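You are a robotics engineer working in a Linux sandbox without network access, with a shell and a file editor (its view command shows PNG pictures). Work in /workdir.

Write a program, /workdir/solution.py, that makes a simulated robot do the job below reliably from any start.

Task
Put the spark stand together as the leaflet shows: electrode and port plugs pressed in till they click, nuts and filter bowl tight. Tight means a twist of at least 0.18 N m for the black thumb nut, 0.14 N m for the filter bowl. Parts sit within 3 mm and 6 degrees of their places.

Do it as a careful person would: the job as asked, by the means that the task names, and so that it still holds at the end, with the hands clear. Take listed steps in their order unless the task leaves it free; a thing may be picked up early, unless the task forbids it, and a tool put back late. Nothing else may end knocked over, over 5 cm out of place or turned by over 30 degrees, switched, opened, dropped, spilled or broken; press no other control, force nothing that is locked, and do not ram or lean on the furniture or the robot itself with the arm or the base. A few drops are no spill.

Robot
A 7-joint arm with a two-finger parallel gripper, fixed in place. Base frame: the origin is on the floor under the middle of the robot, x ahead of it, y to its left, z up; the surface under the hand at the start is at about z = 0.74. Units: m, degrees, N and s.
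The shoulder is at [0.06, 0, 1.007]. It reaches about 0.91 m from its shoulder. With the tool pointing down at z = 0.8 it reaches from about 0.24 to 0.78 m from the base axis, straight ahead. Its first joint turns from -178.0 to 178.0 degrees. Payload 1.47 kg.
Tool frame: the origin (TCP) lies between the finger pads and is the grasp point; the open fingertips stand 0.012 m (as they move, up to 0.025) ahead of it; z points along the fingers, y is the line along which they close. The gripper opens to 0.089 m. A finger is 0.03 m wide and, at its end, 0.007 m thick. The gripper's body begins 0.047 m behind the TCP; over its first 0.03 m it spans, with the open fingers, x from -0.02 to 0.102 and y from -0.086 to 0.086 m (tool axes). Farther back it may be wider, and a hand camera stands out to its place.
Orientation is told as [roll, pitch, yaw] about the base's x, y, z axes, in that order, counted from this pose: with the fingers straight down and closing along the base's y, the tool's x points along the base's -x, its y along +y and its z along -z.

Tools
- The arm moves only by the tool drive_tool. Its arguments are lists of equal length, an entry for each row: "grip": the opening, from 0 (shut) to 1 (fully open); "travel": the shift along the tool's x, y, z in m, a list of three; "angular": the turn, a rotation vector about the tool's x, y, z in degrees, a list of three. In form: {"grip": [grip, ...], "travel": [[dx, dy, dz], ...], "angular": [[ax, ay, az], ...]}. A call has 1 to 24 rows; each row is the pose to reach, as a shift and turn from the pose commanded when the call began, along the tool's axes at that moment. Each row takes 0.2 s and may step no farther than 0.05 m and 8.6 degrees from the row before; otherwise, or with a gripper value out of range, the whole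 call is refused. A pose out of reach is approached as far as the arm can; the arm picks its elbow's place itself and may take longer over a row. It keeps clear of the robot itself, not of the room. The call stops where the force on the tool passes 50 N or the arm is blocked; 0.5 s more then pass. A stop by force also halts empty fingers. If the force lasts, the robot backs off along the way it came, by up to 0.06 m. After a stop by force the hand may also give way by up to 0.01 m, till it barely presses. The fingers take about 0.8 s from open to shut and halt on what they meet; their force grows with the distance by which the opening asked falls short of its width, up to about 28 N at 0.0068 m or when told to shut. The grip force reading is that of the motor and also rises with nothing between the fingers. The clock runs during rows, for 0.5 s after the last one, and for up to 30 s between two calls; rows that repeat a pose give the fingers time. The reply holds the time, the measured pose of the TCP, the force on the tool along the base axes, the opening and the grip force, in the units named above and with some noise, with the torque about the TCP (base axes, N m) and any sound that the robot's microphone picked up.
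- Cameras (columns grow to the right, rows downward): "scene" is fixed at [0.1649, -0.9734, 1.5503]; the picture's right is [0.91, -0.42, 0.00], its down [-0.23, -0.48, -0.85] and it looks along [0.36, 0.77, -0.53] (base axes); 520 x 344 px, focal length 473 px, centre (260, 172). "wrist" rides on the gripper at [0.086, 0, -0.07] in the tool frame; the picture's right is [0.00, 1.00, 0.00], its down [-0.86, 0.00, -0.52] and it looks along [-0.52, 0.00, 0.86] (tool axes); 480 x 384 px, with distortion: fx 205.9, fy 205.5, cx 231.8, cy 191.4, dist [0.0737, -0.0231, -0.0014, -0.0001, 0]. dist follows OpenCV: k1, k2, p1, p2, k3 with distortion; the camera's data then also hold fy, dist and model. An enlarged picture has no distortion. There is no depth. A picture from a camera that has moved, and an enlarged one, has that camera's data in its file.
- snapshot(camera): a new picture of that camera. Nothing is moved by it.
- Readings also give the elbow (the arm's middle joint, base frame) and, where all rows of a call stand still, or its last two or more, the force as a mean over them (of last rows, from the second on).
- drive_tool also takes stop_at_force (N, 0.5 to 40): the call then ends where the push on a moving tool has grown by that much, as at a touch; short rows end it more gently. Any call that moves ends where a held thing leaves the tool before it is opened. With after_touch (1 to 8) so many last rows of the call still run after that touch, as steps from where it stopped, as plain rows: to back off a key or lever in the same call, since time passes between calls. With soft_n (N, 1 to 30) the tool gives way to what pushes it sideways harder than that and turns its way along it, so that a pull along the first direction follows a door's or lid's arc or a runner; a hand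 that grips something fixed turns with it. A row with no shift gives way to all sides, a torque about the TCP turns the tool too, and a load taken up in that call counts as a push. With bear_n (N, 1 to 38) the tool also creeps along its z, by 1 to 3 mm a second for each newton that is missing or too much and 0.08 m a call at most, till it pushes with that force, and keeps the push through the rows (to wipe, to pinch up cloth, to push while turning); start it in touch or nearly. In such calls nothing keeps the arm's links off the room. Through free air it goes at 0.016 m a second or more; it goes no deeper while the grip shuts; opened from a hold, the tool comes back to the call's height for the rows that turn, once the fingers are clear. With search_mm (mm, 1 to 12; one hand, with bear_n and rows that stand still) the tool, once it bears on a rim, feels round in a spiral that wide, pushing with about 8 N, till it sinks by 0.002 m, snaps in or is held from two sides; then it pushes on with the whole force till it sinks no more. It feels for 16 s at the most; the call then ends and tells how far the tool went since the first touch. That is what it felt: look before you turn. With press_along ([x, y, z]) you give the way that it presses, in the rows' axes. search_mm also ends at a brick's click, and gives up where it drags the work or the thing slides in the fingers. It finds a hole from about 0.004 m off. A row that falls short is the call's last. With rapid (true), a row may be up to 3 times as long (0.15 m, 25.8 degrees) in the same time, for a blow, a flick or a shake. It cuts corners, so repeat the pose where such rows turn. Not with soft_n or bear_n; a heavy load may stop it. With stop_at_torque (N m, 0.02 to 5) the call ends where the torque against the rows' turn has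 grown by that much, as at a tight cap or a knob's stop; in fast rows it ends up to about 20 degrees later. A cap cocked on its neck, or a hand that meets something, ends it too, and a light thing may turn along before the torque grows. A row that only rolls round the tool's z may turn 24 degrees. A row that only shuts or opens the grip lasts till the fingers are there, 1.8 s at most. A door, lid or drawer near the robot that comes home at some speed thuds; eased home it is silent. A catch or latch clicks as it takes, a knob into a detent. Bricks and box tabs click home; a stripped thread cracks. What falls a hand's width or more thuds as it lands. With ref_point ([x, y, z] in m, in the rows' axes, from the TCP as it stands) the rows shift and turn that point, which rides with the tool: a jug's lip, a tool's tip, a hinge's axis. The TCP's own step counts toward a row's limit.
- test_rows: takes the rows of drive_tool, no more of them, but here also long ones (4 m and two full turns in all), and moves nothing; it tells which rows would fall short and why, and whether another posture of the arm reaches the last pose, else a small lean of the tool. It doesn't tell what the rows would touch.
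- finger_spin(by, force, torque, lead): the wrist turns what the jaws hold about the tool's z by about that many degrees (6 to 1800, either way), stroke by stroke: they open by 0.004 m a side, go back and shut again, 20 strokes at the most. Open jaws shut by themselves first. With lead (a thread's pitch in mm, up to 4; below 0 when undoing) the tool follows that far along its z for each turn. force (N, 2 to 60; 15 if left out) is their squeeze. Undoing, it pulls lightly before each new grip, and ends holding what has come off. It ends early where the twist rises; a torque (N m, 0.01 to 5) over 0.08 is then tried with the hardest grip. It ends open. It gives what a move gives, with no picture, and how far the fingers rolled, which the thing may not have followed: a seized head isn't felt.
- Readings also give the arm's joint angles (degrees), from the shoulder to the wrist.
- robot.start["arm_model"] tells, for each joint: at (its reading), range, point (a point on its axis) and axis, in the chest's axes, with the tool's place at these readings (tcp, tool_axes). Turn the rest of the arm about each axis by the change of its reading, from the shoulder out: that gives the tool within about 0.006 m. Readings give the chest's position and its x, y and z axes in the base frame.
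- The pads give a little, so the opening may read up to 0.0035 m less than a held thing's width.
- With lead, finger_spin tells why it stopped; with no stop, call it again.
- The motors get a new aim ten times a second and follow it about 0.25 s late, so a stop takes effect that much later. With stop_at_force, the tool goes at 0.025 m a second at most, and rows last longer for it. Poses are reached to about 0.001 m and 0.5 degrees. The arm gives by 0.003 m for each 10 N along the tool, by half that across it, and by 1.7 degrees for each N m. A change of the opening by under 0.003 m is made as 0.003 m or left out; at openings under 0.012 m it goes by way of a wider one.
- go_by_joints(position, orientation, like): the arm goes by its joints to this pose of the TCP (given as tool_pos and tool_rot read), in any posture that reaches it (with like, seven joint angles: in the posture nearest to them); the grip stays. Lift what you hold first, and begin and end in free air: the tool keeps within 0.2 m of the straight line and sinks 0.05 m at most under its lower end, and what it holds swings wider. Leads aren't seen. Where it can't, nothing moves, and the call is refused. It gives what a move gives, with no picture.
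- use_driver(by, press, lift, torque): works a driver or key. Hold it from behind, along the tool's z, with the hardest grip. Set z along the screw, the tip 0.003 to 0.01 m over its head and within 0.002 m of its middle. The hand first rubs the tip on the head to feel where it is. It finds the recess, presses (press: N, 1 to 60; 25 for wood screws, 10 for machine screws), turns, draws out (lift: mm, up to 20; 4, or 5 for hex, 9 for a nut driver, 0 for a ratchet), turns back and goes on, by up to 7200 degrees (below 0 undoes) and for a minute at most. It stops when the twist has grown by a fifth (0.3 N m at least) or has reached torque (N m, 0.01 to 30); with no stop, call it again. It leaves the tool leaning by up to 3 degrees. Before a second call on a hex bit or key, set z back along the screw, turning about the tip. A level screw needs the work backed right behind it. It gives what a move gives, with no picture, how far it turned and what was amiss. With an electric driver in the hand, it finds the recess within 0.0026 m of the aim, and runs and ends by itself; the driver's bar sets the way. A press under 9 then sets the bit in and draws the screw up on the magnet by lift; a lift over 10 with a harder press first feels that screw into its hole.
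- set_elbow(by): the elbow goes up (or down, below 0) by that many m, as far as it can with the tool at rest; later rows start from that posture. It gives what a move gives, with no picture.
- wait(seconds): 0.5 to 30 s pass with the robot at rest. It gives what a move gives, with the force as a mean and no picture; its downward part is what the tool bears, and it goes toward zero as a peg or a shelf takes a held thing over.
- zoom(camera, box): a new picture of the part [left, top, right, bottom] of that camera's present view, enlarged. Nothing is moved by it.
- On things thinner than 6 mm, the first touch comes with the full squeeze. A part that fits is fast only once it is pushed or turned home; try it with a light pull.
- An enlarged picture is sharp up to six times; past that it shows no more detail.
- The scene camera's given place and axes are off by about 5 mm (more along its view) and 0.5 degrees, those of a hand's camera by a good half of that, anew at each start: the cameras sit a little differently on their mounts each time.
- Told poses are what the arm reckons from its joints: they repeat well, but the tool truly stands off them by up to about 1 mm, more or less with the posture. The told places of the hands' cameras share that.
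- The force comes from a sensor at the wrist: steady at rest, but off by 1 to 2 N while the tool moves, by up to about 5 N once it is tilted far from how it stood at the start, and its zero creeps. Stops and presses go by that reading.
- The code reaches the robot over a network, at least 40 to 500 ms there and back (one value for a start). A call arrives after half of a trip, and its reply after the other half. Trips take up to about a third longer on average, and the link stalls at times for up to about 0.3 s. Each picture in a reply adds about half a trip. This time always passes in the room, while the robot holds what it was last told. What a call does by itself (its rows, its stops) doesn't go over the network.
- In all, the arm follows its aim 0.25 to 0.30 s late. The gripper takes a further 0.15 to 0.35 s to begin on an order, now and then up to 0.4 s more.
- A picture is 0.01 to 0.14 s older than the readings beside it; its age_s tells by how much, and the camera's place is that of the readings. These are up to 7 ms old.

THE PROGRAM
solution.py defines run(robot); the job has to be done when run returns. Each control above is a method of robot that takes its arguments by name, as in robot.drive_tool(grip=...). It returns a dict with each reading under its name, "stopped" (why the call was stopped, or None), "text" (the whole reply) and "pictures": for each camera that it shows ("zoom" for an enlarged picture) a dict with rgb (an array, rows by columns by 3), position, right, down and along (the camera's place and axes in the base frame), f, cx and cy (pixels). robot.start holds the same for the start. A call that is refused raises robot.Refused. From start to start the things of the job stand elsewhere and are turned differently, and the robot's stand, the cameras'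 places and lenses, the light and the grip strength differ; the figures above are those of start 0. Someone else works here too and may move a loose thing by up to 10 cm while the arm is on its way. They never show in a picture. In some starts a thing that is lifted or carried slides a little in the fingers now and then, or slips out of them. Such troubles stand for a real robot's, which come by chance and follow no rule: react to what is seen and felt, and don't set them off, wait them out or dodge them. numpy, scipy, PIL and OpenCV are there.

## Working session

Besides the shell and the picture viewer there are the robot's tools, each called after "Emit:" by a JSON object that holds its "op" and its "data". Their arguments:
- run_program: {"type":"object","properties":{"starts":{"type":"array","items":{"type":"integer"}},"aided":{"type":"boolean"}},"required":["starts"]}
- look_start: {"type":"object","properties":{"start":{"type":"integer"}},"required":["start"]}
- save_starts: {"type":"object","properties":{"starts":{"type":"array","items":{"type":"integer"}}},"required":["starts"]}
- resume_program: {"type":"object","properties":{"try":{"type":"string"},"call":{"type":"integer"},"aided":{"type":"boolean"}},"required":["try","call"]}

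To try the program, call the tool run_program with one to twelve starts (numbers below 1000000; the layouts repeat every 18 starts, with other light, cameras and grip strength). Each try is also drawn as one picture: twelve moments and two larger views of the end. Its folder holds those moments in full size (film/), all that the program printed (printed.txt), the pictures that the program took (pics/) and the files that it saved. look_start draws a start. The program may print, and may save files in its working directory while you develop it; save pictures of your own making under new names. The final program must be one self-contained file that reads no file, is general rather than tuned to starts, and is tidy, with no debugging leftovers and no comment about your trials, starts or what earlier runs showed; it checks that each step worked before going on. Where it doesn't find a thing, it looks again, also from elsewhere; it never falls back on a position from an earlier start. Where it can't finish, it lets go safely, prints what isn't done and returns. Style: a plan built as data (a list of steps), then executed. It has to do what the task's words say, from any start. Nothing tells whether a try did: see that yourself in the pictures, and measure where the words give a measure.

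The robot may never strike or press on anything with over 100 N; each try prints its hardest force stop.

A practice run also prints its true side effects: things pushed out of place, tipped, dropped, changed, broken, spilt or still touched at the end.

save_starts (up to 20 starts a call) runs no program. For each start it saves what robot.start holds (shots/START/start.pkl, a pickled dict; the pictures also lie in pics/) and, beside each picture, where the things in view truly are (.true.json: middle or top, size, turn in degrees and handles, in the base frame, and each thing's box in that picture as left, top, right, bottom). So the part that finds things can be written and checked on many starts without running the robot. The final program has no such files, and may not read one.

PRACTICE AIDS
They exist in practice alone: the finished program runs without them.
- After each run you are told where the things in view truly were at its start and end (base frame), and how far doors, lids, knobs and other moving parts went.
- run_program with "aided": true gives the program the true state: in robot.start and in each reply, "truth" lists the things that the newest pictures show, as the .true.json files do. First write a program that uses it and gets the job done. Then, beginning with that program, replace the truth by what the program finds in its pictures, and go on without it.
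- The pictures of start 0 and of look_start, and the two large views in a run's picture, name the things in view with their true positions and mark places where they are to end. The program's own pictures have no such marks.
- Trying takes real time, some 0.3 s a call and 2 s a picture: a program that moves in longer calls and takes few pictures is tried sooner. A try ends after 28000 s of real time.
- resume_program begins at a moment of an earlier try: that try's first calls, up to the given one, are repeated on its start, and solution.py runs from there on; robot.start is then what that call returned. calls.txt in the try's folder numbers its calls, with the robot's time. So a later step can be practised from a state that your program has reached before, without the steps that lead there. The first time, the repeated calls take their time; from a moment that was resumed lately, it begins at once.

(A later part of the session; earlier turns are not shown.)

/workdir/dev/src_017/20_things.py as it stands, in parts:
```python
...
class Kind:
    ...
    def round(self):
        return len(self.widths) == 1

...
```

```bash
cd /workdir; cat > dev/hold.py <<'EOF'
import re,sys,glob
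for d in sorted(glob.glob('runs/%s_start*'%sys.argv[1])):
    L=open(d+'/log.txt').read().split('\n')
    for i,l in enumerate(L):
        if l.startswith('# hold'):
            j=i
            while 'soft_n' not in L[j]: j-=1
            # zero: last call before set_grip
            T=lambda s: float(re.search(r' T\[([^\]]*)\]',s).group(1).split(',')[2])
            R=lambda s: float(re.search(r'\] \[([^\]]*)\] F',s).group(1).split(',')[2])
            z=T(L[j-2]); 
            seq=[s for s in L[j:i] if ' T[' in s]
            tot=[s for s in L[j:i] if s.startswith('# turned') or s.startswith('# stroke')][0].split()[4]
            print(d[-2:],l[7:],'tot',tot,'o',re.search(r' o([\d.]+)',L[j]).group(1),'z',z,[round((T(s)-z)*100) for s in seq][:12],[round(R(s)-R(seq[0]),1) for s in seq][1:7])
EOF
python3 dev/hold.py 032
```

```text
36 0.34 tot 100 o 26.0 z 0.01 [3, 1, -25, -34, -38, -31, 16, 29, 41, 38, 0] [0.6, 1.4, 2.3, 3.4, 4.5, 4.3]
36 0.31 tot 93 o 26.4 z 0.01 [14, 10, 16, -16, -31, -31, 3, 26, 43, 22, 48, 25] [1.0, 1.6, 2.5, 3.5, 4.4, 4.3]
36 0.25 tot 0 o 41.6 z 0.02 [-1, -22, -25, -25, -22, -25, 23, 25, 23, 23, 22, 39] [0.1, 1.2, 2.3, 3.4, 4.5, 4.3]
37 0.18 tot 103 o 26.4 z 0.02 [20, 6, -1, -18, -16, -28, 11, 47, 24, 31, 17, 38] [0.6, 1.6, 2.4, 3.2, 4.1, 4.0]
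37 0.07 tot 77 o 26.4 z 0.02 [11, 22, 3, -6, -8, -7, 31, 32, 29, 20, 37, 33] [0.7, 1.3, 2.2, 3.2, 4.2, 4.1]
37 0.17 tot 85 o 26.0 z 0.01 [6, -19, -14, -17, -24, -15, 27, 31, 40, 12, 37, 24] [0.5, 1.4, 2.3, 3.3, 4.5, 4.3]
37 0.23 tot 116 o 26.4 z 0.02 [28, 7, 1, -23, -22, -29, 23, 38, 28, 29, 28, 41] [0.7, 1.5, 2.4, 3.1, 4.2, 4.0]
37 0.28 tot 105 o 26.4 z 0.01 [19, 23, -14, -9, -28, -37, 25, 26, 29, 22, 24, 30] [0.7, 1.3, 2.2, 3.2, 3.9, 3.9]
37 0.22 tot 85 o 26.4 z 0.01 [25, 4, -15, -13, -29, -22, 31, 28, 27, 48, 48, 0] [0.5, 1.3, 2.2, 3.0, 4.2, 4.1]
37 0.25 tot -2 o 41.6 z 0.02 [0, -25, -26, -23, -25, -25, 19, 24, 24, 0] [0.6, 1.5, 2.5, 3.4, 4.4, 4.3]
39 0.36 tot 88 o 26.5 z 0.0 [10, 8, -14, -15, -36, -36, 29, 31, 30, 35, 30, 26] [0.5, 1.4, 2.2, 3.1, 4.1, 4.0]
39 0.2 tot 99 o 26.5 z 0.0 [8, 12, -5, -10, -21, -20, 9, 43, 28, 20, 15, 38] [0.7, 1.6, 2.2, 3.3, 4.0, 3.9]
39 0.22 tot 16 o 41.6 z 0.0 [1, -24, -24, -22, -25, -22, 23, 23, 26, 24, 25, 48] [0.6, 1.7, 2.8, 3.6, 4.8, 4.7]
43 0.2 tot 105 o 26.2 z -0.01 [9, 4, 4, -8, -20, -30, 13, 27, 39, 25, 23, 30] [0.7, 1.4, 2.2, 3.1, 4.1, 4.0]
43 0.2 tot 73 o 26.2 z -0.02 [11, -1, -16, -20, -22, -15, 11, 28, 27, 29, 35, 36] [0.6, 1.5, 2.3, 3.0, 4.2, 4.1]
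43 0.23 tot -3 o 41.6 z -0.04 [1, -24, -24, -24, -23, -23, 23, 25, 25, 0] [0.6, 1.7, 2.5, 3.6, 4.7, 4.6]
45 0.2 tot 96 o 26.5 z 0.05 [21, 14, -13, -9, -20, -28, 23, 45, 38, -1] [0.7, 1.4, 2.3, 3.0, 4.1, 4.0]
45 0.09 tot 93 o 26.9 z 0.04 [10, 4, 7, 7, -9, -22, 4, 49, 24, 22, 30, 52] [0.8, 1.6, 2.5, 3.2, 4.1, 4.1]
45 0.28 tot 98 o 26.5 z 0.04 [22, 15, -3, -28, -33, -26, 22, 41, 42, 0] [0.6, 1.4, 2.2, 3.2, 4.0, 4.0]
45 0.16 tot 89 o 26.1 z 0.04 [0, -19, -20, -16, 5, -18, -1, 20, 23, 33, 38, 17] [1.0, 1.8, 3.1, 4.1, 5.0, 4.7]
45 0.23 tot 109 o 26.1 z 0.03 [9, -12, -7, -8, -24, -23, 7, 34, 41, 26, 22, 33] [0.4, 1.2, 2.0, 3.2, 4.0, 4.0]
45 0.22 tot 83 o 26.5 z 0.03 [18, -7, -17, -26, -18, -22, 25, 23, 24, 36, 30, 33] [0.6, 1.5, 2.5, 3.3, 4.3, 4.2]
45 0.24 tot -2 o 42.1 z 0.02 [0, -24, -23, -24, -24, -24, 23, 25, 23, 26, 24, 0] [0.5, 1.6, 2.4, 3.5, 4.6, 4.5]
46 0.27 tot 84 o 26.5 z -0.02 [6, -11, -21, -27, -32, -21, 18, 31, 29, 29, 33, 37] [0.8, 1.7, 2.4, 3.5, 4.4, 4.3]
46 0.29 tot 91 o 26.0 z -0.01 [15, -11, -15, -29, -30, -25, 20, 41, 43, 0] [0.5, 1.3, 2.5, 3.0, 4.1, 4.1]
46 0.25 tot 0 o 41.2 z -0.01 [2, -21, -23, -25, -22, -25, 22, 24, 20, 22, 22, 51] [0.2, 1.6, 2.4, 3.6, 4.4, 4.3]
47 0.17 tot 78 o 26.2 z 0.0 [5, 10, 0, -14, -17, -24, 22, 33, 38, 40, 0] [1.0, 1.4, -357.4, -356.7, -355.5, -355.6]
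47 0.22 tot 103 o 26.2 z 0.01 [6, 6, 1, -10, -22, -28, 15, 45, 32, 39, 43, -1] [1.3, 1.8, 2.6, 3.6, 4.4, 4.4]
47 0.31 tot 96 o 25.9 z 0.01 [12, -17, -21, -25, -31, -34, 14, 37, 41, -1] [0.7, 1.6, 2.3, 3.5, 4.2, 4.2]
47 0.07 tot 90 o 26.2 z 0.01 [3, 18, 0, -7, -4, -33, 13, 27, 44, 37, 0] [1.0, 1.9, 2.8, 3.6, 4.4, 4.4]
47 -0.02 tot 97 o 27.2 z 0.01 [14, 4, -1, 2, 1, 13, 34, 44, 46, 0] [1.0, 1.9, 3.0, 3.9, 5.3, 4.8]
47 0.24 tot 94 o 25.9 z 0.01 [-2, -13, -14, -22, -38, -24, 16, 38, 42, 0] [0.5, 1.2, 2.2, 3.0, 4.1, 4.0]
47 0.27 tot 96 o 25.9 z 0.0 [17, -10, -23, -26, -29, -27, 13, 35, 39, 33, 31, 26] [0.4, 1.4, 2.2, -356.7, -355.5, -355.6]
47 0.16 tot 89 o 26.2 z 0.01 [11, 14, 11, 11, -19, -16, 7, 40, 40, 0] [-358.9, -357.9, -357.4, -356.4, -355.5, -355.5]
47 0.29 tot 100 o 25.9 z 0.0 [7, -9, -10, -26, -34, -29, 20, 38, 32, 51, 0] [0.6, 1.5, 2.2, 3.2, 4.2, 4.1]
47 0.23 tot 101 o 25.9 z 0.0 [7, 1, -17, -26, -23, -20, 26, 27, 39, 50, 0] [0.3, 1.1, 2.3, 2.9, 3.9, 3.8]
47 0.24 tot 0 o 41.3 z 0.01 [3, -25, -22, -24, -23, -25, 18, 23, 25, 24, 54, 1] [0.6, 1.5, 2.3, 3.2, 4.3, 4.1]
48 0.37 tot 93 o 26.0 z -0.01 [22, -13, -21, -22, -37, -41, 12, 30, 43, 46, -1] [0.7, 1.5, 2.3, 3.5, 4.3, 4.3]
48 0.17 tot 85 o 26.3 z -0.01 [25, 9, -1, -17, -14, -31, 11, 38, 42, 0] [0.8, 1.8, 2.4, 3.3, 4.2, 4.1]
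48 0.22 tot 95 o 26.3 z -0.01 [25, 8, -11, -12, -26, -22, -7, 38, 41, -1] [0.9, 1.5, 2.3, 3.4, 4.0, 4.2]
48 0.27 tot 85 o 26.3 z -0.01 [19, -1, -11, -9, -32, -27, 7, 26, 32, 32, 15, 21] [0.7, 1.4, 2.2, 3.4, 4.4, 4.4]
48 0.24 tot 0 o 41.7 z 0.0 [0, -25, -24, -24, -25, -24, 24, 25, 23, 25, 24, 47] [0.6, 1.7, 2.5, 3.6, 4.5, 4.4]
```

```bash
cd /workdir; for d in runs/032_start* runs/017_start*; do echo $d $(awk '/===== brass/{f=1} /===== .*seal/{f=0} f' $d/log.txt | grep -E '^# (touch|press|SETB)' | sed 's/# //; s/array//' | cut -c1-60 | tr '\n' '|'); done | cut -c1-420
```

```text
runs/032_start36 touch -0.6|press 12 -1.5 [-2.59 0.44 10.44] |press 20 -2.4 [-4.64 0.33 18.26] snap|
runs/032_start37 touch -1.5|press 12 -1.9 [-0.89 -0.64 10.49] |press 20 -2.9 [-3.6 0.39 18.83] snap|
runs/032_start39 touch -0.7|press 12 -1.5 [-2.19 -0.48 10.44] |press 20 -2.0 [-3.75 -0.86 18.41] |press 27 -2.3 [-4.52 -0.74 25.65] snap|
runs/032_start43 touch -1.5|press 12 -2.3 [-1.19 -0.05 10.79] |press 20 -3.9 [-3.92 -0.29 18.61] snap|
runs/032_start45 touch -0.8|press 12 -1.6 [-1.98 -0.11 10.18] |press 20 -2.7 [-4.42 -0.46 18.29] snap|
runs/032_start46 touch -0.6|press 12 -1.3 [-1.47 0.09 11.08] |press 20 -2.1 [-3.89 0.59 18.85] snap|
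runs/032_start47 touch -1.1|press 12 -1.8 [-2.04 0.21 10.79] |press 20 -2.3 [-3.77 0.63 18.71] |press 27 -3.0 [-4.44 -0.08 25.45] snap|SETBACK the brass electrode did not click|touch -1.2|press 12 -1.4 [-1.9 -0.24 10.95] snappop|press 20 -2.7 [-3.93 -0.11 18.11] snappopsnap|
runs/032_start48 touch -1.3|press 12 -3.2 [-1.13 0.17 10.1 ] |press 20 -4.2 [-3.13 0.69 18.2 ] snap|
runs/017_start15 touch -1.1|press 12 -1.4 [-1.59 0.03 10.68] |press 20 -1.9 [-3.24 -0.06 18.52] |press 27 -2.8 [-4.14 -0.54 25.64] snap|
runs/017_start16 touch -0.3|press 12 -1.3 [-2.47 0.51 10.92] |press 20 -2.1 [-4.54 -0.57 18.8 ] snap|
runs/017_start17 touch -1.0|press 12 -1.4 [-0.61 2.14 10.9 ] |press 20 -1.8 [-1.27 2.93 18.83] |press 27 -2.7 [-1.79 3.15 25.7 ] snap|
runs/017_start36 touch -0.9|press 12 -1.6 [-1.72 0.41 10.38] |press 20 -2.9 [-4.2 0.2 18.02] snap|
runs/017_start38 touch -1.1|press 12 -1.5 [-1.6 -0.68 10.47] |press 20 -2.0 [-3.27 -0.96 18.52] |press 27 -3.0 [-3.71 -0.54 25.52] snap|
runs/017_start40 touch -1.1|press 12 -3.1 [-2.07 -0.24 10.22] |press 20 -3.4 [-2.79 -0.56 18.49] |press 27 -4.4 [-4.09 -0.65 25.38] snap|
runs/017_start41 touch -1.4|press 12 -1.9 [-1.96 0.91 10.7 ] |press 20 -2.4 [-3.65 0.91 18.62] |press 27 -3.9 [-3.92 1.45 24.89] snap|
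runs/017_start42 touch -0.4|press 12 -1.2 [-2.08 0.15 10.87] |press 20 -1.5 [-4.05 0.47 18.96] |press 27 -2.1 [-4.25 0.38 26.04] snap|
runs/017_start44 touch -1.1|press 12 -2.2 [-2.1 0.85 10.37] |press 20 -2.6 [-3.67 1.17 18.76] |press 27 -4.0 [-3.48 1.18 24.43] snap|SETBACK the brass electrode did not click|touch -1.9|press 12 -3.0 [-1.950e+00 1.000e-02 1.042e+01] snappop|press 20 -3.7 [-2.88 0.19 18.64] snappop|press 27 -4.4 [-4.55 0.44 25.84] snappopsnap|
runs/017_start49 touch -1.3|press 12 -1.9 [-1.77 0.54 10.22] |press 20 -2.3 [-3.61 0.62 18.38] |press 27 -3.0 [-4.17 1.02 25.33] snap|
```

```bash
cd /workdir; cat src/20_things.py | sed -n 1,116p
```

```text
# ---------------------------------------------------------------------------
# What the things look like. Each has its origin under its middle, z up.
# ---------------------------------------------------------------------------

TABLE_HEIGHT = 740.0
BORE, STUDS, SLOT, FILTER_HEAD = (-52, 12), ((-92, 12), (-12, 12)), (30, 22), (88, 24)
PORT_IN, PORT_OUT = (32, -40), (92, -40)

BASE = Shape(
    [block(*BORE, 107.6, 57.6, 16, 40), block(*SLOT, 17.7, 41.5, 16, 36.1),
     Lathe([(23.7, 16), (23.7, 23.9), (15.2, 23.9), (15.2, 31.3), (4.45, 31.3), (4.45, 41.7), (3.5, 43.2)],
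           (*FILTER_HEAD, 0)),
     *[Lathe([(4.35, 40), (4.35, 68.4), (2.9, 68.4), (2.9, 94.4), (2.3, 95.3)], (*at, 0)) for at in STUDS],
     *[rod(9, 16, 28.2, *at) for at in (PORT_IN, PORT_OUT)],
     *[block(at[0], -58, 40.1, 9.15, 16.4, 16.4) for at in (PORT_IN, PORT_OUT)],
     block(-52, -43, 100.3, 12.4, 16.4, 16.4)],
    holes=[rod(15.2, 22.3, 40, *BORE), block(*SLOT, 8.6, 32.5, 16, 36.1),
           *[Lathe([(4.1, 16), (4.1, 27.3), (5.0, 28.2)], (*at, 0)) for at in (PORT_IN, PORT_OUT)]],
    plain=[block(0, 0, 250, 140, 0, 16)])

BOARD_THICKNESS = 10.0
BOARD = block(0, 0, 190, 230, 0, BOARD_THICKNESS)
CHAMBER_BOARD = Shape([BOARD, Lathe([(16, 10), (16, 14), (11, 14), (11, 28)], (50, -75, 0))],
                      holes=[rod(6.3, 14, 28, 50, -75)],
                      plain=[rod(18, 10, 20, 45, -5), block(0, 72, 80, 30, 10, 20)])
ARGON_BOARD = Shape([BOARD, rod(12, 10, 22, 12, -75), rod(12, 10, 22, 67, -75)],
                    holes=[rod(4.7, 10, 22, 12, -75), rod(4.7, 10, 22, 67, -75)],
                    plain=[block(43, 0, 6, 24, 10, 20), block(57, 0, 6, 24, 10, 20)])

SHEET_SIZE, SHEET_SLOPE = (420.0, 297.0), 63.0
LEAFLET = Shape([Box((-210, y, 0), (210, y + 9, (y + 9) * math.tan(math.radians(SHEET_SLOPE))))
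                 for y in range(0, 135, 9)] + [Box((-210, 135, 0), (210, 195, 10))])


@dataclass(frozen=True, eq=False)
class Kind:
    """A kind of loose part."""

    name: str
    shape: Shape
    colour: str
    widths: tuple           # across its x and y where it is gripped; one value if it is round
    waist: tuple            # the heights between which it can be gripped
    tip: float              # where the fingertips best end when it is taken from above
    either_end: bool = False

    @property
    def round(self):
        return len(self.widths) == 1

    @property
    def height(self):
        return float(self.shape.points[:, 2].max())


def bore(radius, height, flare, depth):
    return Lathe([(radius + flare, 0), (radius, depth), (radius, height - depth), (radius + flare, height)])


PLUG_SHAPE = Shape([Lathe([(3, 0), (4, 1), (4, 10), (9, 10), (9, 27), (8, 28)])])
INSULATOR = Kind("ceramic insulator",
                 Shape([Lathe([(13.9, 0), (15, 1.6), (15, 32.4), (13.9, 34)])], [bore(6.2, 34, 1.0, 1.8)]),
                 "white", (30,), (2, 32), 20, either_end=True)
ELECTRODE = Kind("brass electrode",
                 Shape([rod(5.9, 0, 45), Lathe([(3, 45), (3, 47.6), (0.75, 51)])]),
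                 "brass", (12,), (2, 45), 35)
SEAL = Kind("sealing ring", Shape([rod(25, 0, 5)], [bore(15.5, 5, 0.85, 0.9)]),
            "black", (50,), (0, 5), -1.8, either_end=True)
CHAMBER_RING = Kind("copper chamber ring", Shape([rod(20.9, 0, 24)], [bore(15.4, 24, 1.0, 1.0)]),
                    "copper", (42,), (0, 24), 6, either_end=True)
PLATE = Kind("sample table plate",
             Shape([block(0, 0, 105.8, 51.8, 0, 8)], [rod(6.7, 0, 8), rod(3.4, 0, 8, -40), rod(3.4, 0, 8, 40)]),
             "white", (106, 52), (0, 8), -7, either_end=True)
NUT = Kind("black thumb nut",
           Shape([Lathe([(8.5, 0), (8.5, 5), (13.6, 5.5), (13.6, 14.2), (13, 15)])], [rod(3.3, 0, 15)]),
           "black", (27.5,), (5, 15), 3)
SLIDE = Kind("window slide", Shape([block(0, 0, 7.9, 31.9, 0, 42)]), "yellow", (8, 32), (0, 42), 24)
CARTRIDGE = Kind("filter cartridge", Shape([rod(11.9, 0, 36)], [rod(4.7, 0, 36)]),
                 "white", (23.5,), (0, 36), 14, either_end=True)
BOWL = Kind("filter bowl", Shape([Lathe([(21, 0), (21, 49), (17, 53)])], [rod(17, 0, 48)]),
            "green", (42,), (0, 49), 27)
BLUE_PLUG = Kind("blue port plug", PLUG_SHAPE, "blue", (18,), (10, 28), 12)
RED_PLUG = Kind("red port plug", PLUG_SHAPE, "red", (18,), (10, 28), 12)

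TALLEST_PART = 65.0
SLIDE_WINDOW = 13.0

FULL_OPENING = 88.9
PAD_WIDTH, PAD_LENGTH = 30.0, 37.0
CAMERA_ON_TOOL = pose((86, 0, -70), np.array([[0, -0.8556, -0.5176], [1, 0, 0], [0, -0.5176, 0.8556]]))


def fingertip(opening):
    """How far the fingertips stand ahead of the TCP: their links swing forward as they close."""
    return math.sqrt(55.0 ** 2 - (opening / 2 - 9) ** 2) - 30.0


def finger_boxes(opening):
    tip, inner = fingertip(opening), opening / 2
    spans = [(16, 7, tip - 40, tip), (12, 13, tip - 45, tip - 12), (13, 22, tip - 50, tip - 31),
             (13, 33, tip - 65, tip - 45), (13, 42, tip - 80, tip - 54)]
    return [Box((-half, min(side * inner, side * (inner + thick)), back),
                (half, max(side * inner, side * (inner + thick)), front))
            for half, thick, back, front in spans for side in (-1, 1)]


HAND_BODY = [Box((-24, -52, -85), (24, 52, -47)), Box((-40, -55, -150), (40, 55, -85)),
             Box((-60, -22, -140), (-36, 22, -82))]
CAMERA_BODY = [Box((70, -15, -100), (103, 15, -61)), Box((30, -6, -135), (85, 6, -90))]


@functools.lru_cache(maxsize=None)
def hand_skin(opening):
    """Points spread over the hand at a (whole) opening."""
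    return np.vstack([box.skin(4.0 if i < 4 else 7.0) for i, box in enumerate(finger_boxes(opening))]
                     + [box.skin(9.0) for box in HAND_BODY + CAMERA_BODY])
```

```bash
cd /workdir; n=$(grep -n 'SETBACK the brass' runs/032_start47/log.txt | cut -d: -f1); sed -n "$((n-14)),$((n+1))p" runs/032_start47/log.txt | sed 's/ q\[[^]]*\]//' | cut -c1-260; echo; n=$(grep -n 'press 20' runs/032_start46/log.txt | head -1| cut -d: -f1); sed -n "$((n-1)),$((n+3))p" runs/032_start46/log.txt | sed 's/ q\[[^]]*\]//' | cut -c1-220
```

```text
91 205.5 drive {'n': 8, 'g': 8.0, 'd': [11.9, -0.0, 27.2]} -> [588.9, 30.6, 854.9] [0.2, 0.1, -174.7] F[0.15, -0.06, -0.39] T[-0.04, -0.02, 0.0] o7.7 g0.1 
92 zoom {'camera': 'wrist', 'box': [112.737, 85.059, 344.94, 270.821]}
# base [0.3 0.1 0.4] 0.01 0.88
93 207.3 drive {'n': 3, 'g': 8.0, 'd': [0.3, -0.1, 10.9]} -> [588.9, 30.5, 843.6] [0.2, 0.0, -174.7] F[-0.09, 0.13, 0.1] T[-0.06, -0.06, 0.01] o7.7 g0.1 
94 209.6 drive {'n': 8, 'g': 8.0, 'd': [0.0, 0.0, 12.0], 'stop_at_force': 4} -> [589.8, 30.9, 833.6] [0.2, 0.2, -174.7] F[-0.5, 0.2, 3.5] T[0.0, -0.04, 0.01] o7.7 g0.7 
# touch -1.1
95 211.8 drive {'n': 8, 'g': 8.0, 'd': [0.0, 0.0, 0.0], 'bear_n': 12, 'press_along': [0.0, 0.0, 1.0], 'soft_n': 3} -> [591.2, 31.1, 832.9] [-0.2, 0.3, -174.6] F[-2.04, 0.21, 10.79] T[0.1, 0.03, 0.0] o8.3 g1.8 
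# press 12 -1.8 [-2.04  0.21 10.79] 
96 214.1 drive {'n': 8, 'g': 8.0, 'd': [0.0, 0.0, 0.0], 'bear_n': 20, 'press_along': [-0.005, 0.003, 1.0], 'soft_n': 3} -> [591.5, 32.1, 832.4] [-0.3, 0.6, -174.6] F[-3.77, 0.63, 18.71] T[0.13, 0.04, 0.0] o8.3 g3.2 
# press 20 -2.3 [-3.77  0.63 18.71] 
97 216.4 drive {'n': 8, 'g': 8.0, 'd': [0.0, 0.0, 0.0], 'bear_n': 27, 'press_along': [-0.01, 0.005, 1.0], 'soft_n': 3} -> [590.7, 31.2, 831.7] [-1.0, 0.8, -174.6] F[-4.44, -0.08, 25.45] T[0.11, 0.1, 0.01] o9.0 g3.3 {'heard': 'snap'}
# press 27 -3.0 [-4.44 -0.08 25.45] snap
98 219.9 drive {'n': 8, 'g': 8.0, 'd': [0.0, 0.0, 0.0], 'bear_n': 1, 'press_along': [-0.014, 0.017, 1.0], 'soft_n': 2} -> [585.6, 30.7, 831.6] [-0.9, -0.9, -174.4] F[0.6, -0.56, 3.31] T[-0.04, -0.09, 0.0] o15.7 g1.5 
99 221.3 drive {'n': 2, 'g': 16.0, 'd': [0.0, 0.0, 0.0]} -> [585.7, 30.4, 831.7] [-0.9, -0.8, -174.4] F[-0.14, -0.14, 0.67] T[0.01, -0.04, 0.0] o16.3 g0.0 {'heard': 'pop'}
# SETBACK the brass electrode did not click
100 222.6 drive {'n': 3, 'g': 16.0, 'd': [-0.4, -0.5, -30.0]} -> [585.7, 30.6, 862.0] [-0.9, -0.8, -174.4] F[-0.32, -0.02, 0.38] T[-0.01, -0.05, 0.0] o16.3 g0.0 

75 156.2 drive {'n': 8, 'g': 8.0, 'd': [0.0, 0.0, 0.0], 'bear_n': 20, 'press_along': [-0.003, 0.0, 1.0], 'soft_n': 3} -> [477.2, -33.7, 832.1] [0.1, 0.4, 178.7] F[-3.89, 0.59, 18.85] T[0.0, 0.13, -0.02] o6.9 g0.1 {'heard
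# press 20 -2.1 [-3.89  0.59 18.85] snap
76 158.4 drive {'n': 8, 'g': 8.0, 'd': [0.0, 0.0, 0.0], 'bear_n': 1, 'press_along': [-0.007, -0.002, 1.0], 'soft_n': 2} -> [473.5, -33.0, 832.5] [0.0, -0.2, 178.8] F[0.23, -0.45, 2.93] T[-0.03, -0.01, -0.01] o7.1 g0.3 
77 159.8 drive {'n': 2, 'g': 16.0, 'd': [0.0, 0.0, 0.0]} -> [473.5, -33.0, 832.5] [0.0, -0.2, 178.8] F[-0.2, -0.1, 0.38] T[0.0, 0.0, -0.01] o16.1 g0.1 
78 161.0 drive {'n': 3, 'g': 16.0, 'd': [-0.1, 0.0, -20.0]} -> [473.1, -33.4, 852.2] [0.0, -0.1, 178.8] F[-0.4, 0.11, 0.52] T[0.0, -0.06, -0.01] o16.1 g0.0 
```

```bash
cd /workdir; cat src/50_arm.py
```

```text
# ---------------------------------------------------------------------------
# The arm and the room it moves in.
# ---------------------------------------------------------------------------

OUT_OF_REACH = "out of reach"


class Setback(Exception):
    """Something did not go as meant; the step is looked at and tried afresh."""


class Relief:
    """Height map of the table and of what stands on it."""

    CELL, BORDER = 1.5, 90.0

    def __init__(self, things, table):
        pieces = [carry(place, piece) for shape, place in things for piece in shape.pieces]
        spread = np.vstack(pieces or [np.zeros((1, 3))])[:, :2]
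        self.origin = spread.min(0) - self.BORDER
        columns, rows = ((spread.max(0) + self.BORDER - self.origin) / self.CELL).astype(int)
        heights = np.full((rows, columns), table, np.float32)
        for piece in sorted(pieces, key=lambda p: p[:, 2].max()):
            cells = np.rint((piece[:, :2] - self.origin) / self.CELL).astype(np.int32)
            cv2.fillConvexPoly(heights, cv2.convexHull(cells), float(piece[:, 2].max()))
        self.table, self.grown = table, {0: heights}

    def height(self, points, margin=0):
        """The height of the highest thing within the margin of each point."""
        if margin not in self.grown:
            size = 2 * round(margin / self.CELL) + 1
            form = cv2.MORPH_ELLIPSE if margin < 20 else cv2.MORPH_RECT
            self.grown[margin] = cv2.dilate(self.grown[0], cv2.getStructuringElement(form, (size, size)))
        heights = self.grown[margin]
        cells = np.rint((points[..., :2] - self.origin) / self.CELL).astype(int)
        return heights[cells[..., 1].clip(0, heights.shape[0] - 1), cells[..., 0].clip(0, heights.shape[1] - 1)]

    def level_round(self, spot):
        """The height of the ground close round a spot, whatever peg or stud stands on the spot itself."""
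        return float(np.median(self.height(spot + 12.5 * np.array([heading(a) for a in range(0, 360, 40)]))))

    def hides(self, points, eye):
        """Which of the points the map hides from the eye."""
        rays = points[:, None] + unit(eye - points)[:, None] * np.arange(2.0, 90.0, 2.5)[:, None]
        return (rays[..., 2] < self.height(rays) - 0.5).any(1)

    def headroom(self, tools, points, margin, floor=0.0):
        """For each tool pose, by how much points that ride on the tool stay over the map and a floor."""
        result = []
        for tool in tools:
            placed = carry(tool, points)
            result.append((placed[:, 2] - np.maximum(self.height(placed, margin), floor)).min())
        return np.array(result)

    def elbow_room(self, tool, points):
        """How far points on the tool stay from things beside them (coarsely); 0 if they touch."""
        placed, room = carry(tool, points), 0
        for margin in (1.5, 3, 6, 10):
            if (placed[:, 2] - self.height(placed, margin)).min() < 0.9:
                break
            room = margin
        return room


class Kinematics:
    """The arm's joints, for telling which poses it takes with ease."""

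    LOW = np.array([-165.0, -100, -165, 40, -160, -85, -162])
    HIGH = np.array([165.0, 100, 165, 170, 160, 160, 162])

    def __init__(self, start):
        model = start["arm_model"]
        chest = pose(np.multiply(start["chest position"], 1000), np.transpose(start["chest axes"]))
        self.readings = np.array(model["at"])
        self.pivots = carry(chest, np.multiply(model["point"], 1000))
        self.axes = unit(model["axis"]) @ chest[:3, :3].T
        self.tool = chest @ pose(np.multiply(model["tcp"], 1000), squared_up(np.transpose(model["tool_axes"])))
        self.shoulder = self.pivots[0]

    def forward(self, joints):
        """Tool poses, joint pivots and joint axes for many sets of joint angles."""
        count = len(joints)
        rotation, offset = np.tile(np.eye(3), (count, 1, 1)), np.zeros((count, 3))
        pivots, axes = np.zeros((2, count, 7, 3))
        for j in range(7):
            axes[:, j] = rotation @ self.axes[j]
            pivots[:, j] = rotation @ self.pivots[j] + offset
            step = Rotation.from_rotvec(axes[:, j] * (joints[:, j, None] - self.readings[j]), degrees=True)
            rotation = step.as_matrix() @ rotation
            offset = step.apply(offset - pivots[:, j]) + pivots[:, j]
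        tools = np.tile(np.eye(4), (count, 1, 1))
        tools[:, :3, :3] = rotation @ self.tool[:3, :3]
        tools[:, :3, 3] = rotation @ self.tool[:3, 3] + offset
        return tools, pivots, axes

    def solve(self, goals):
        """Elbow-up joint angles for each goal, the pivots, and the degrees left to the nearest limit."""
        goals = np.asarray(goals)
        joints = np.tile([0.0, 25, 0, 90, 0, 65, 0], (len(goals), 1))
        wrists = goals[:, :3, 3] - 200 * goals[:, :3, 2] - self.shoulder
        joints[:, 0] = np.degrees(np.arctan2(wrists[:, 1], wrists[:, 0]))
        joints[:, 6] = wrapped(180 + joints[:, 0] - [yaw_and_tilt(goal)[0] for goal in goals])
        free = [0, 1, 3, 4, 5, 6]
        for _ in range(25):
            tools, pivots, axes = self.forward(joints)
            twist = Rotation.from_matrix(goals[:, :3, :3] @ tools[:, :3, :3].transpose(0, 2, 1)).as_rotvec()
            error = np.c_[goals[:, :3, 3] - tools[:, :3, 3], 300 * twist]
            miss = np.linalg.norm(error, axis=1)
            if miss.max() < 0.5:
                break
            slope = np.concatenate([np.cross(axes, tools[:, None, :3, 3] - pivots), 300 * axes], 2)[:, free]
            damped = slope @ slope.transpose(0, 2, 1) + np.eye(6) * (100 + 30 * miss)[:, None, None]
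            joints[:, free] += np.degrees(np.linalg.solve(damped, slope @ error[..., None])[..., 0]).clip(-25, 25)
            joints[:, 3] = np.maximum(joints[:, 3], 28)
        joints[:, 6] = wrapped(joints[:, 6])
        slack = np.minimum(joints - self.LOW, self.HIGH - joints)
        slack[miss > 2] = -99
        return joints, pivots, slack


def squared_up(matrix):
    u, _, v = np.linalg.svd(matrix)
    return u @ v


def yaw_and_tilt(tool):
    """Splits the tool's attitude into a yaw and a tilt (a rotation vector in the yawed frame)."""
    attitude = tool[:3, :3] @ TOOL_DOWN
    tilt = swing(Z, attitude[:, 2])
    yaw = bearing((tilt.T @ attitude)[:, 0])
    return yaw, turn(-yaw * Z) @ turn_of(tilt)


def between(start, goal, share):
    rotation = turn(turn_of(start[:3, :3].T @ goal[:3, :3]) * share)
    return pose(start[:3, 3] + share * (goal[:3, 3] - start[:3, 3]), start[:3, :3] @ rotation)


def straight(start, goal, step=40.0):
    count = max(norm(goal[:3, 3] - start[:3, 3]) / step, norm(turn_of(inverse(start) @ goal)) / 7.5)
    count = max(1, math.ceil(count))
    return [between(start, goal, (i + 1) / count) for i in range(count)]


class Arm:
    """The robot's controls, in terms of poses."""

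    def __init__(self, robot):
        self.robot = robot
        self.kinematics = Kinematics(robot.start)
        self.heard, self.trail = "", []
        self.take(robot.start)
        self.aim, self.checks = self.tool, 3
        self.grip = self.opening

    def take(self, reply):
        attitude = Rotation.from_euler("xyz", reply["tool_rot"], degrees=True).as_matrix()
        self.tool = pose(np.multiply(reply["tool_pos"], 1000), attitude @ TOOL_DOWN)
        self.joints = np.array(reply["joint angles"])
        self.opening = reply["opening"] * 1000
        self.trail.append((self.tool[:3, 3], self.opening))
        self.force = np.array(reply.get("mean force", reply["wrist_force"]))
        self.torque = np.array(reply["torque"])
        self.heard += str(reply.get("heard") or "")
        return reply

    def follow(self, path, **options):
        """Drives through closely spaced poses; tells why it stopped early, if it did."""
        for first in range(0, len(path), 24):
            rows = [inverse(self.aim) @ goal for goal in path[first:first + 24]]
            reply = self.take(self.robot.drive_tool(
                grip=[min(self.grip / FULL_OPENING, 1.0)] * len(rows),
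                travel=[(row[:3, 3] / 1000).tolist() for row in rows],
                angular=[turn_of(row).tolist() for row in rows], **options))
            last = path[first + len(rows) - 1]
            self.aim = pose(last[:3, 3], squared_up(last[:3, :3]))
            stop = reply["stopped"] or (OUT_OF_REACH if OUT_OF_REACH in reply["text"] else None)
            if stop or "bear_n" in options:
                self.lose_aim()
            if stop:
                return stop
        return None

    def line(self, goal, step=40.0, **options):
        return self.follow(straight(self.aim, goal, step), **options)

    def glide(self, goal):
        """Goes straight to the goal and stays till the arm has come to rest."""
        return self.follow(straight(self.aim, goal) + [goal] * 2)

    def bear(self, force, rows=8, **options):
        """Pushes straight down with a force."""
        down = self.aim[:3, :3].T @ -Z
        return self.follow([self.aim] * rows, bear_n=force, press_along=down.tolist(), **options)

        self.grip = opening
        return self.follow([self.aim] * 2)

    def lose_aim(self):
        """The robot has changed its commanded pose by itself; the measured one stands in for it."""
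        self.aim, self.checks = self.tool, 0

    def check_aim(self):
        """In free air the tool is where it was told to be, so its reading improves the aim."""
        self.checks += 1
        self.aim = between(self.aim, self.tool, max(1 / self.checks, 0.25))

    def line_up(self, goal, point=None):
        """Goes to the goal as nearly as the motors' whole millimetres allow.

        Given a point ahead of the tool, a slight tilt takes up what it is still off sideways.
        """
        reference = np.zeros(3) if point is None else point
        stop = self.glide(goal)
        for _ in range(3):
            miss = carry(goal, reference) - carry(self.tool, reference)
            if stop or abs(miss).max() < 0.7:
                break
            stop = self.glide(shifted(self.aim, np.where(abs(miss) > 0.6, np.rint(miss), 0)))
        miss = (carry(goal, reference) - carry(self.tool, reference)) * (1, 1, 0)
        if point is not None and not stop and norm(miss) > 0.25:
            lever = self.tool[:3, :3] @ point
            tilt = np.degrees(np.cross(lever, miss) / (lever @ lever)).clip(-1, 1) * (1, 1, 0)
            stop = self.glide(nudged(self.aim, np.r_[0, 0, 0, tilt]))
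        return stop

    def ease(self, tools, relief):
        """For each tool pose, its joint angles and how many degrees it is from being awkward."""
        joints, pivots, slack = self.kinematics.solve(tools)
        wrist = np.stack([pivots[:, 5], pivots[:, 6], (pivots[:, 3] + 3 * pivots[:, 5]) / 4], 1)
        low = (wrist[..., 2] - relief.height(wrist, 55)).min(1) < 70
        return joints, np.where(low, -99, slack.min(1))

    def routes(self, goal):
        """Level ways to the goal, as lists of poses: the direct one, then one nearer to the robot."""
        (yaw, tilt), (end_yaw, end_tilt) = yaw_and_tilt(self.aim), yaw_and_tilt(goal)
        start, end = self.aim[:3, 3], goal[:3, 3]
        joints = self.kinematics.solve([goal])[0][0]
        sweep = wrapped(bearing(end - self.kinematics.shoulder) - bearing(start - self.kinematics.shoulder))
        expected = yaw + sweep - (joints[6] - self.joints[6])
        end_yaw = expected + wrapped(end_yaw - expected)
        first, last = np.r_[start, yaw, tilt], np.r_[end, end_yaw, end_tilt]
        level = np.r_[1, 1, 1, 1, 0, 0, 0]

        def drawn_in(stop):
            out = np.r_[stop[:2], 0.0]
            return np.r_[stop[:3] - unit(out) * (norm(out) - np.clip(norm(out), 420, 560)), stop[3:]] * level

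        wide_swing = abs(end_yaw - yaw) > 60 and max(norm(tilt), norm(end_tilt)) > 30
        for stops in ([first, first * level, last * level, last] if wide_swing else [first, last],
                      [first, drawn_in(first), drawn_in(last), last]):
            route = [self.aim]
            for a, b in zip(stops, stops[1:]):
                count = math.ceil(max(norm((b - a)[:3]) / 35, norm((b - a)[3:]) / 7.5, 1))
                route += [pose(s[:3], turn(Z * s[3]) @ turn(s[4:]) @ TOOL_DOWN)
                          for s in np.linspace(a, b, count + 1)[1:]]
            yield route

    def way(self, goal, relief, load):
        """Poses that lead up, across and down to the goal, clear of any part that may have been moved."""
        body = np.vstack([hand_skin(round(self.opening)), *load])
        floors = (TALLEST_PART, 0) if norm(goal[:2, 3] - self.aim[:2, 3]) > 60 else (0,)
        choices = []
        for floor, route in itertools.product(floors, self.routes(goal)):
            heights = np.array([p[2, 3] for p in route])
            needed = heights - relief.headroom(route, body, 18, relief.table + floor) + 16
            rising, falling = np.maximum.accumulate(needed), np.maximum.accumulate(needed[::-1])[::-1]
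            heights = np.maximum(heights, maximum_filter1d(np.minimum(rising, falling), 7, mode="nearest"))
            route = [shifted(p, Z * (height - p[2, 3])) for p, height in zip(route, heights)]
            choices.append((self.kinematics.solve(route)[2][:, :6].min(), route))
            if choices[-1][0] > -1:
                break
        path, here = [], self.aim
        for there in max(choices, key=lambda choice: choice[0])[1] + [goal]:
            if not np.allclose(here, there, atol=1e-3):
                path += straight(here, there)
            here = there
        return path + [goal] * 2

    def twisted(self):
        """Whether the shoulder or the wrist has drifted far from the posture that the planning counts on."""
        drift = abs(self.joints - self.kinematics.solve([self.tool])[0][0])
        return drift[2] > 80 or drift[4] > 100

    def untwist(self):
        """Takes up the elbow-up posture anew, high over the near side of the table."""
        ahead = bearing(self.tool[:3, 3])
        clear = pose(heading(ahead) * 480 + Z * (TABLE_HEIGHT + 330), hand_axes(ahead + 180))
        self.line(shifted(self.aim, Z * np.clip(clear[2, 3] - self.aim[2, 3], 0, 90)))
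        self.line(pose(clear[:3, 3], self.aim[:3, :3]))
        self.take(self.robot.go_by_joints(
            position=(clear[:3, 3] / 1000).tolist(), orientation=[0.0, 0.0, wrapped(ahead + 180)],
            like=self.kinematics.solve([clear])[0][0].tolist()))
        self.lose_aim()
        note("untwist", self.joints.round())

    def travel(self, goal, relief, load=()):
        if not load and self.twisted():
            self.untwist()
        stop = self.follow(self.way(goal, relief, load))
        if stop == OUT_OF_REACH:
            self.untwist()
            stop = self.follow(self.way(goal, relief, load))
        if stop:
            raise Setback(f"the arm was stopped on its way: {stop}")
        self.check_aim()
```

```bash
cd /workdir; grep -h -o "'heard': '[^']*'" runs/032_start*/log.txt runs/017_start*/log.txt | sort | uniq -c; grep -c "pop'" runs/032_start*/log.txt runs/017_start*/log.txt | grep -v ':0'; grep -h SETBACK runs/032_start*/log.txt runs/017_start*/log.txt | sed 's/[-0-9.]* N m//' | sort | uniq -c; cat src/80_work.py
```

```text
      5 'heard': 'pop'
     58 'heard': 'snap'
      2 'heard': 'thud'
runs/032_start36/log.txt:2
runs/032_start37/log.txt:1
runs/032_start47/log.txt:1
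runs/017_start44/log.txt:1
      9 # SETBACK it holds a twist of only 
      1 # SETBACK the arm was stopped on its way: stopped in row 10: the held thing left the tool; the commanded pose is now the measured one
      3 # SETBACK the arm was stopped on its way: stopped in row 4: the held thing left the tool; the commanded pose is now the measured one
      2 # SETBACK the arm was stopped on its way: stopped in row 5: the held thing left the tool; the commanded pose is now the measured one
      2 # SETBACK the arm was stopped on its way: stopped in row 6: the held thing left the tool; the commanded pose is now the measured one
      1 # SETBACK the arm was stopped on its way: stopped in row 8: the held thing left the tool; the commanded pose is now the measured one
      2 # SETBACK the brass electrode did not click
      1 # SETBACK the copper chamber ring is not where it was
      1 # SETBACK the filter bowl slipped out
      1 # SETBACK the filter cartridge is not where it was

# ---------------------------------------------------------------------------
# Handling the parts.
# ---------------------------------------------------------------------------

def both_ways(*slants):
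    return tuple(dict.fromkeys(sign * slant for slant in slants for sign in (1, -1)))


# The slants of the fingers to try when a part goes into its seat, is stood up, or is laid down.
SLIGHT = both_ways(0, 15, 30)
SEATING = dict.fromkeys((NUT, SLIDE, BLUE_PLUG, RED_PLUG), both_ways(0, 15, 30, 45, 55, 62))
TURNING = both_ways(0, 20, 35, 45, 52, 58, 64)
LAYING = both_ways(90, 70, 110, 125, 135, 145, 55, 35)


def upright_at(spot):
    return [pose(spot, turn(Z * yaw)) for yaw in range(0, 360, 15)]


def lying_at(kind, spot):
    """Poses of a part that lies across the arm's reach, where the hand can lean either way."""
    return [resting(kind, turn(Z * (bearing(spot) + yaw)) @ turn(Y * tilt), spot, spot[2])
            for yaw in (90, -90) for tilt in (90, -90)]


class Hand:
    """Takes parts, carries them and sets them down."""

    def __init__(self, bench):
        self.bench, self.arm, self.eye = bench, bench.arm, bench.eye
        self.kind = self.held = self.width = None
        self.slants_used = []

    def trusted(self, slants):
        """The slants but those that have been tried twice on this part already."""
        return [slant for slant in slants if slant == 0 or self.slants_used.count(slant) < 2]

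    def load(self):
        return [carry(self.held, self.kind.shape.points)] if self.kind else []

    def rise(self, height):
        """Goes straight up by at least this much."""
        level = self.arm.tool[2, 3] + height
        for _ in range(2):
            if self.arm.tool[2, 3] < level - 4:
                self.arm.glide(shifted(self.arm.aim, (level - self.arm.tool[2, 3]) * Z))
                self.arm.check_aim()

    def hover(self, part, stance):
        """Goes to where the open fingers are just over the part."""
        self.arm.grip = stance.opening
        top = carry(part.place, part.kind.shape.points)[:, 2].max()
        tips = carry(stance.tool, hand_skin(stance.opening))[:, 2].min()
        self.arm.travel(shifted(stance.tool, Z * (top + 14 - tips)), self.bench.relief())

    def descend(self, goal):
        """Lowers the open fingers round a part, ready to stop at a touch."""
        if self.arm.line(goal, step=4, stop_at_force=6) and self.arm.tool[2, 3] > goal[2, 3] + 2:
            raise Setback("the fingers met something on their way down")
        self.arm.line_up(goal)

    def take(self, part, grasp, stance):
        """Goes over the part, checks that it is still there, grips it and lifts it."""
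        arm, kind = self.arm, part.kind
        self.slants_used.append(grasp.slant)
        self.hover(part, stance)
        view = self.eye.picture(part.middle, 2 * kind.shape.reach + 40)
        again = refined(part, [view], self.bench.relief(without=part), sway=0.01, rise=0.05, rough=())
        note("recheck", (again.middle - part.middle).round(2), round(again.merit, 2))
        if again.merit < 0.35 or norm(again.middle - part.middle) > 3:
            raise Setback(f"the {kind.name} is not where it was")
        goal = shifted(stance.tool, (again.middle - part.middle) / 2)
        self.descend(goal)
        arm.set_grip(0)
        if abs(arm.opening + 0.5 - grasp.width) > 3.5:
            arm.set_grip(stance.opening)
            raise Setback(f"the fingers did not close on the {kind.name}")
        self.held = inverse(arm.tool) @ goal @ grasp.held
        self.held[1, 3] = 0
        self.kind, self.width = kind, arm.opening
        arm.trail.clear()
        self.bench.loose.remove(part)
        self.rise(22)
        self.check_hold()

    def holding(self):
        return self.kind is not None and self.arm.opening > self.width - 3

    def lost_at(self):
        """Where the hand was when the part slipped out."""
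        return next((at for at, opening in self.arm.trail if opening <= self.width - 3), self.arm.tool[:3, 3])

    def check_hold(self):
        if not self.holding():
            raise Setback(f"the {self.kind.name} slipped out")

    def see_held(self):
        """Measures how the part sits between the fingers."""
        self.check_hold()
        shape = self.kind.shape
        view = self.eye.picture(carry(self.arm.tool @ self.held, shape.middle), 2 * shape.reach + 24)
        keep("held", view, kind=self.kind.name, held=self.held)
        self.held = in_fingers(self.kind, self.held, view, self.bench.relief())

    def tool_for(self, place, tool):
        """The tool pose, much like the given one, that brings the held part to a pose."""
        now = tool @ self.held
        axes = swing(now[:3, 2], place[:3, 2] * np.sign(now[:3, 2] @ place[:3, 2])) @ now[:3, :3]
        if not self.kind.round:
            axes = turn(Z * wrapped(bearing(place[:3, 1]) - bearing(axes[:, 1]), 180)) @ axes
        middle = self.kind.shape.middle
        return pose(carry(place, middle) - axes @ middle, axes) @ inverse(self.held)

    def let_go(self, opening):
        """Opens the fingers; gives the part as it should now stand."""
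        part = Part(self.kind, self.arm.tool @ self.held, 1.0)
        self.bench.loose.append(part)
        self.kind = None
        self.arm.set_grip(opening)
        return part

    def set_down(self, grasp, stance):
        """Stands or lays the held part on the table."""
        arm = self.arm
        arm.travel(shifted(stance.tool, 18 * Z), self.bench.relief(), self.load())
        self.see_held()
        goal = self.tool_for(stance.tool @ grasp.held, stance.tool)
        arm.line(shifted(goal, 8 * Z))
        arm.line(shifted(goal, -9 * Z), step=1, stop_at_force=3)
        self.let_go(stance.opening)
        self.rise(25)

    def put_aside(self):
        """Sets the held part down on the bare table in the grasp that it is in."""
        relief, grasp = self.bench.relief(), Grasp(self.held, self.width, 0, 0)
        for spot in self.bench.free_spots(self.arm.tool[:3, 3]):
            places = upright_at(spot + 5 * Z) + lying_at(self.kind, spot + 5 * Z)
            stance = Reach(self.arm, places, relief, (18,)).best(grasp)
            if stance:
                return self.set_down(grasp, stance)
        raise Setback(f"there is no room to put down the {self.kind.name}")

    def plan_turning(self, part, taking, relief):
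        """A move that stands the part up on the bare table, or else lays it down where that is easier."""
        kind, spots = part.kind, self.bench.free_spots(part.middle)
        choices = [(upright_at(spot), TURNING) for spot in spots if kind.shape is not PLUG_SHAPE]
        choices += [(lying_at(kind, spot + Z * drop), LAYING) for drop in (0, 5) for spot in spots[:2]
                    if kind.height > 10]
        for places, slants in choices:
            move = plan_move(kind, taking, Reach(self.arm, places, relief, (18,)), self.trusted(slants))
            if move:
                return move
        raise Setback(f"the fingers cannot get at the {kind.name}")
```

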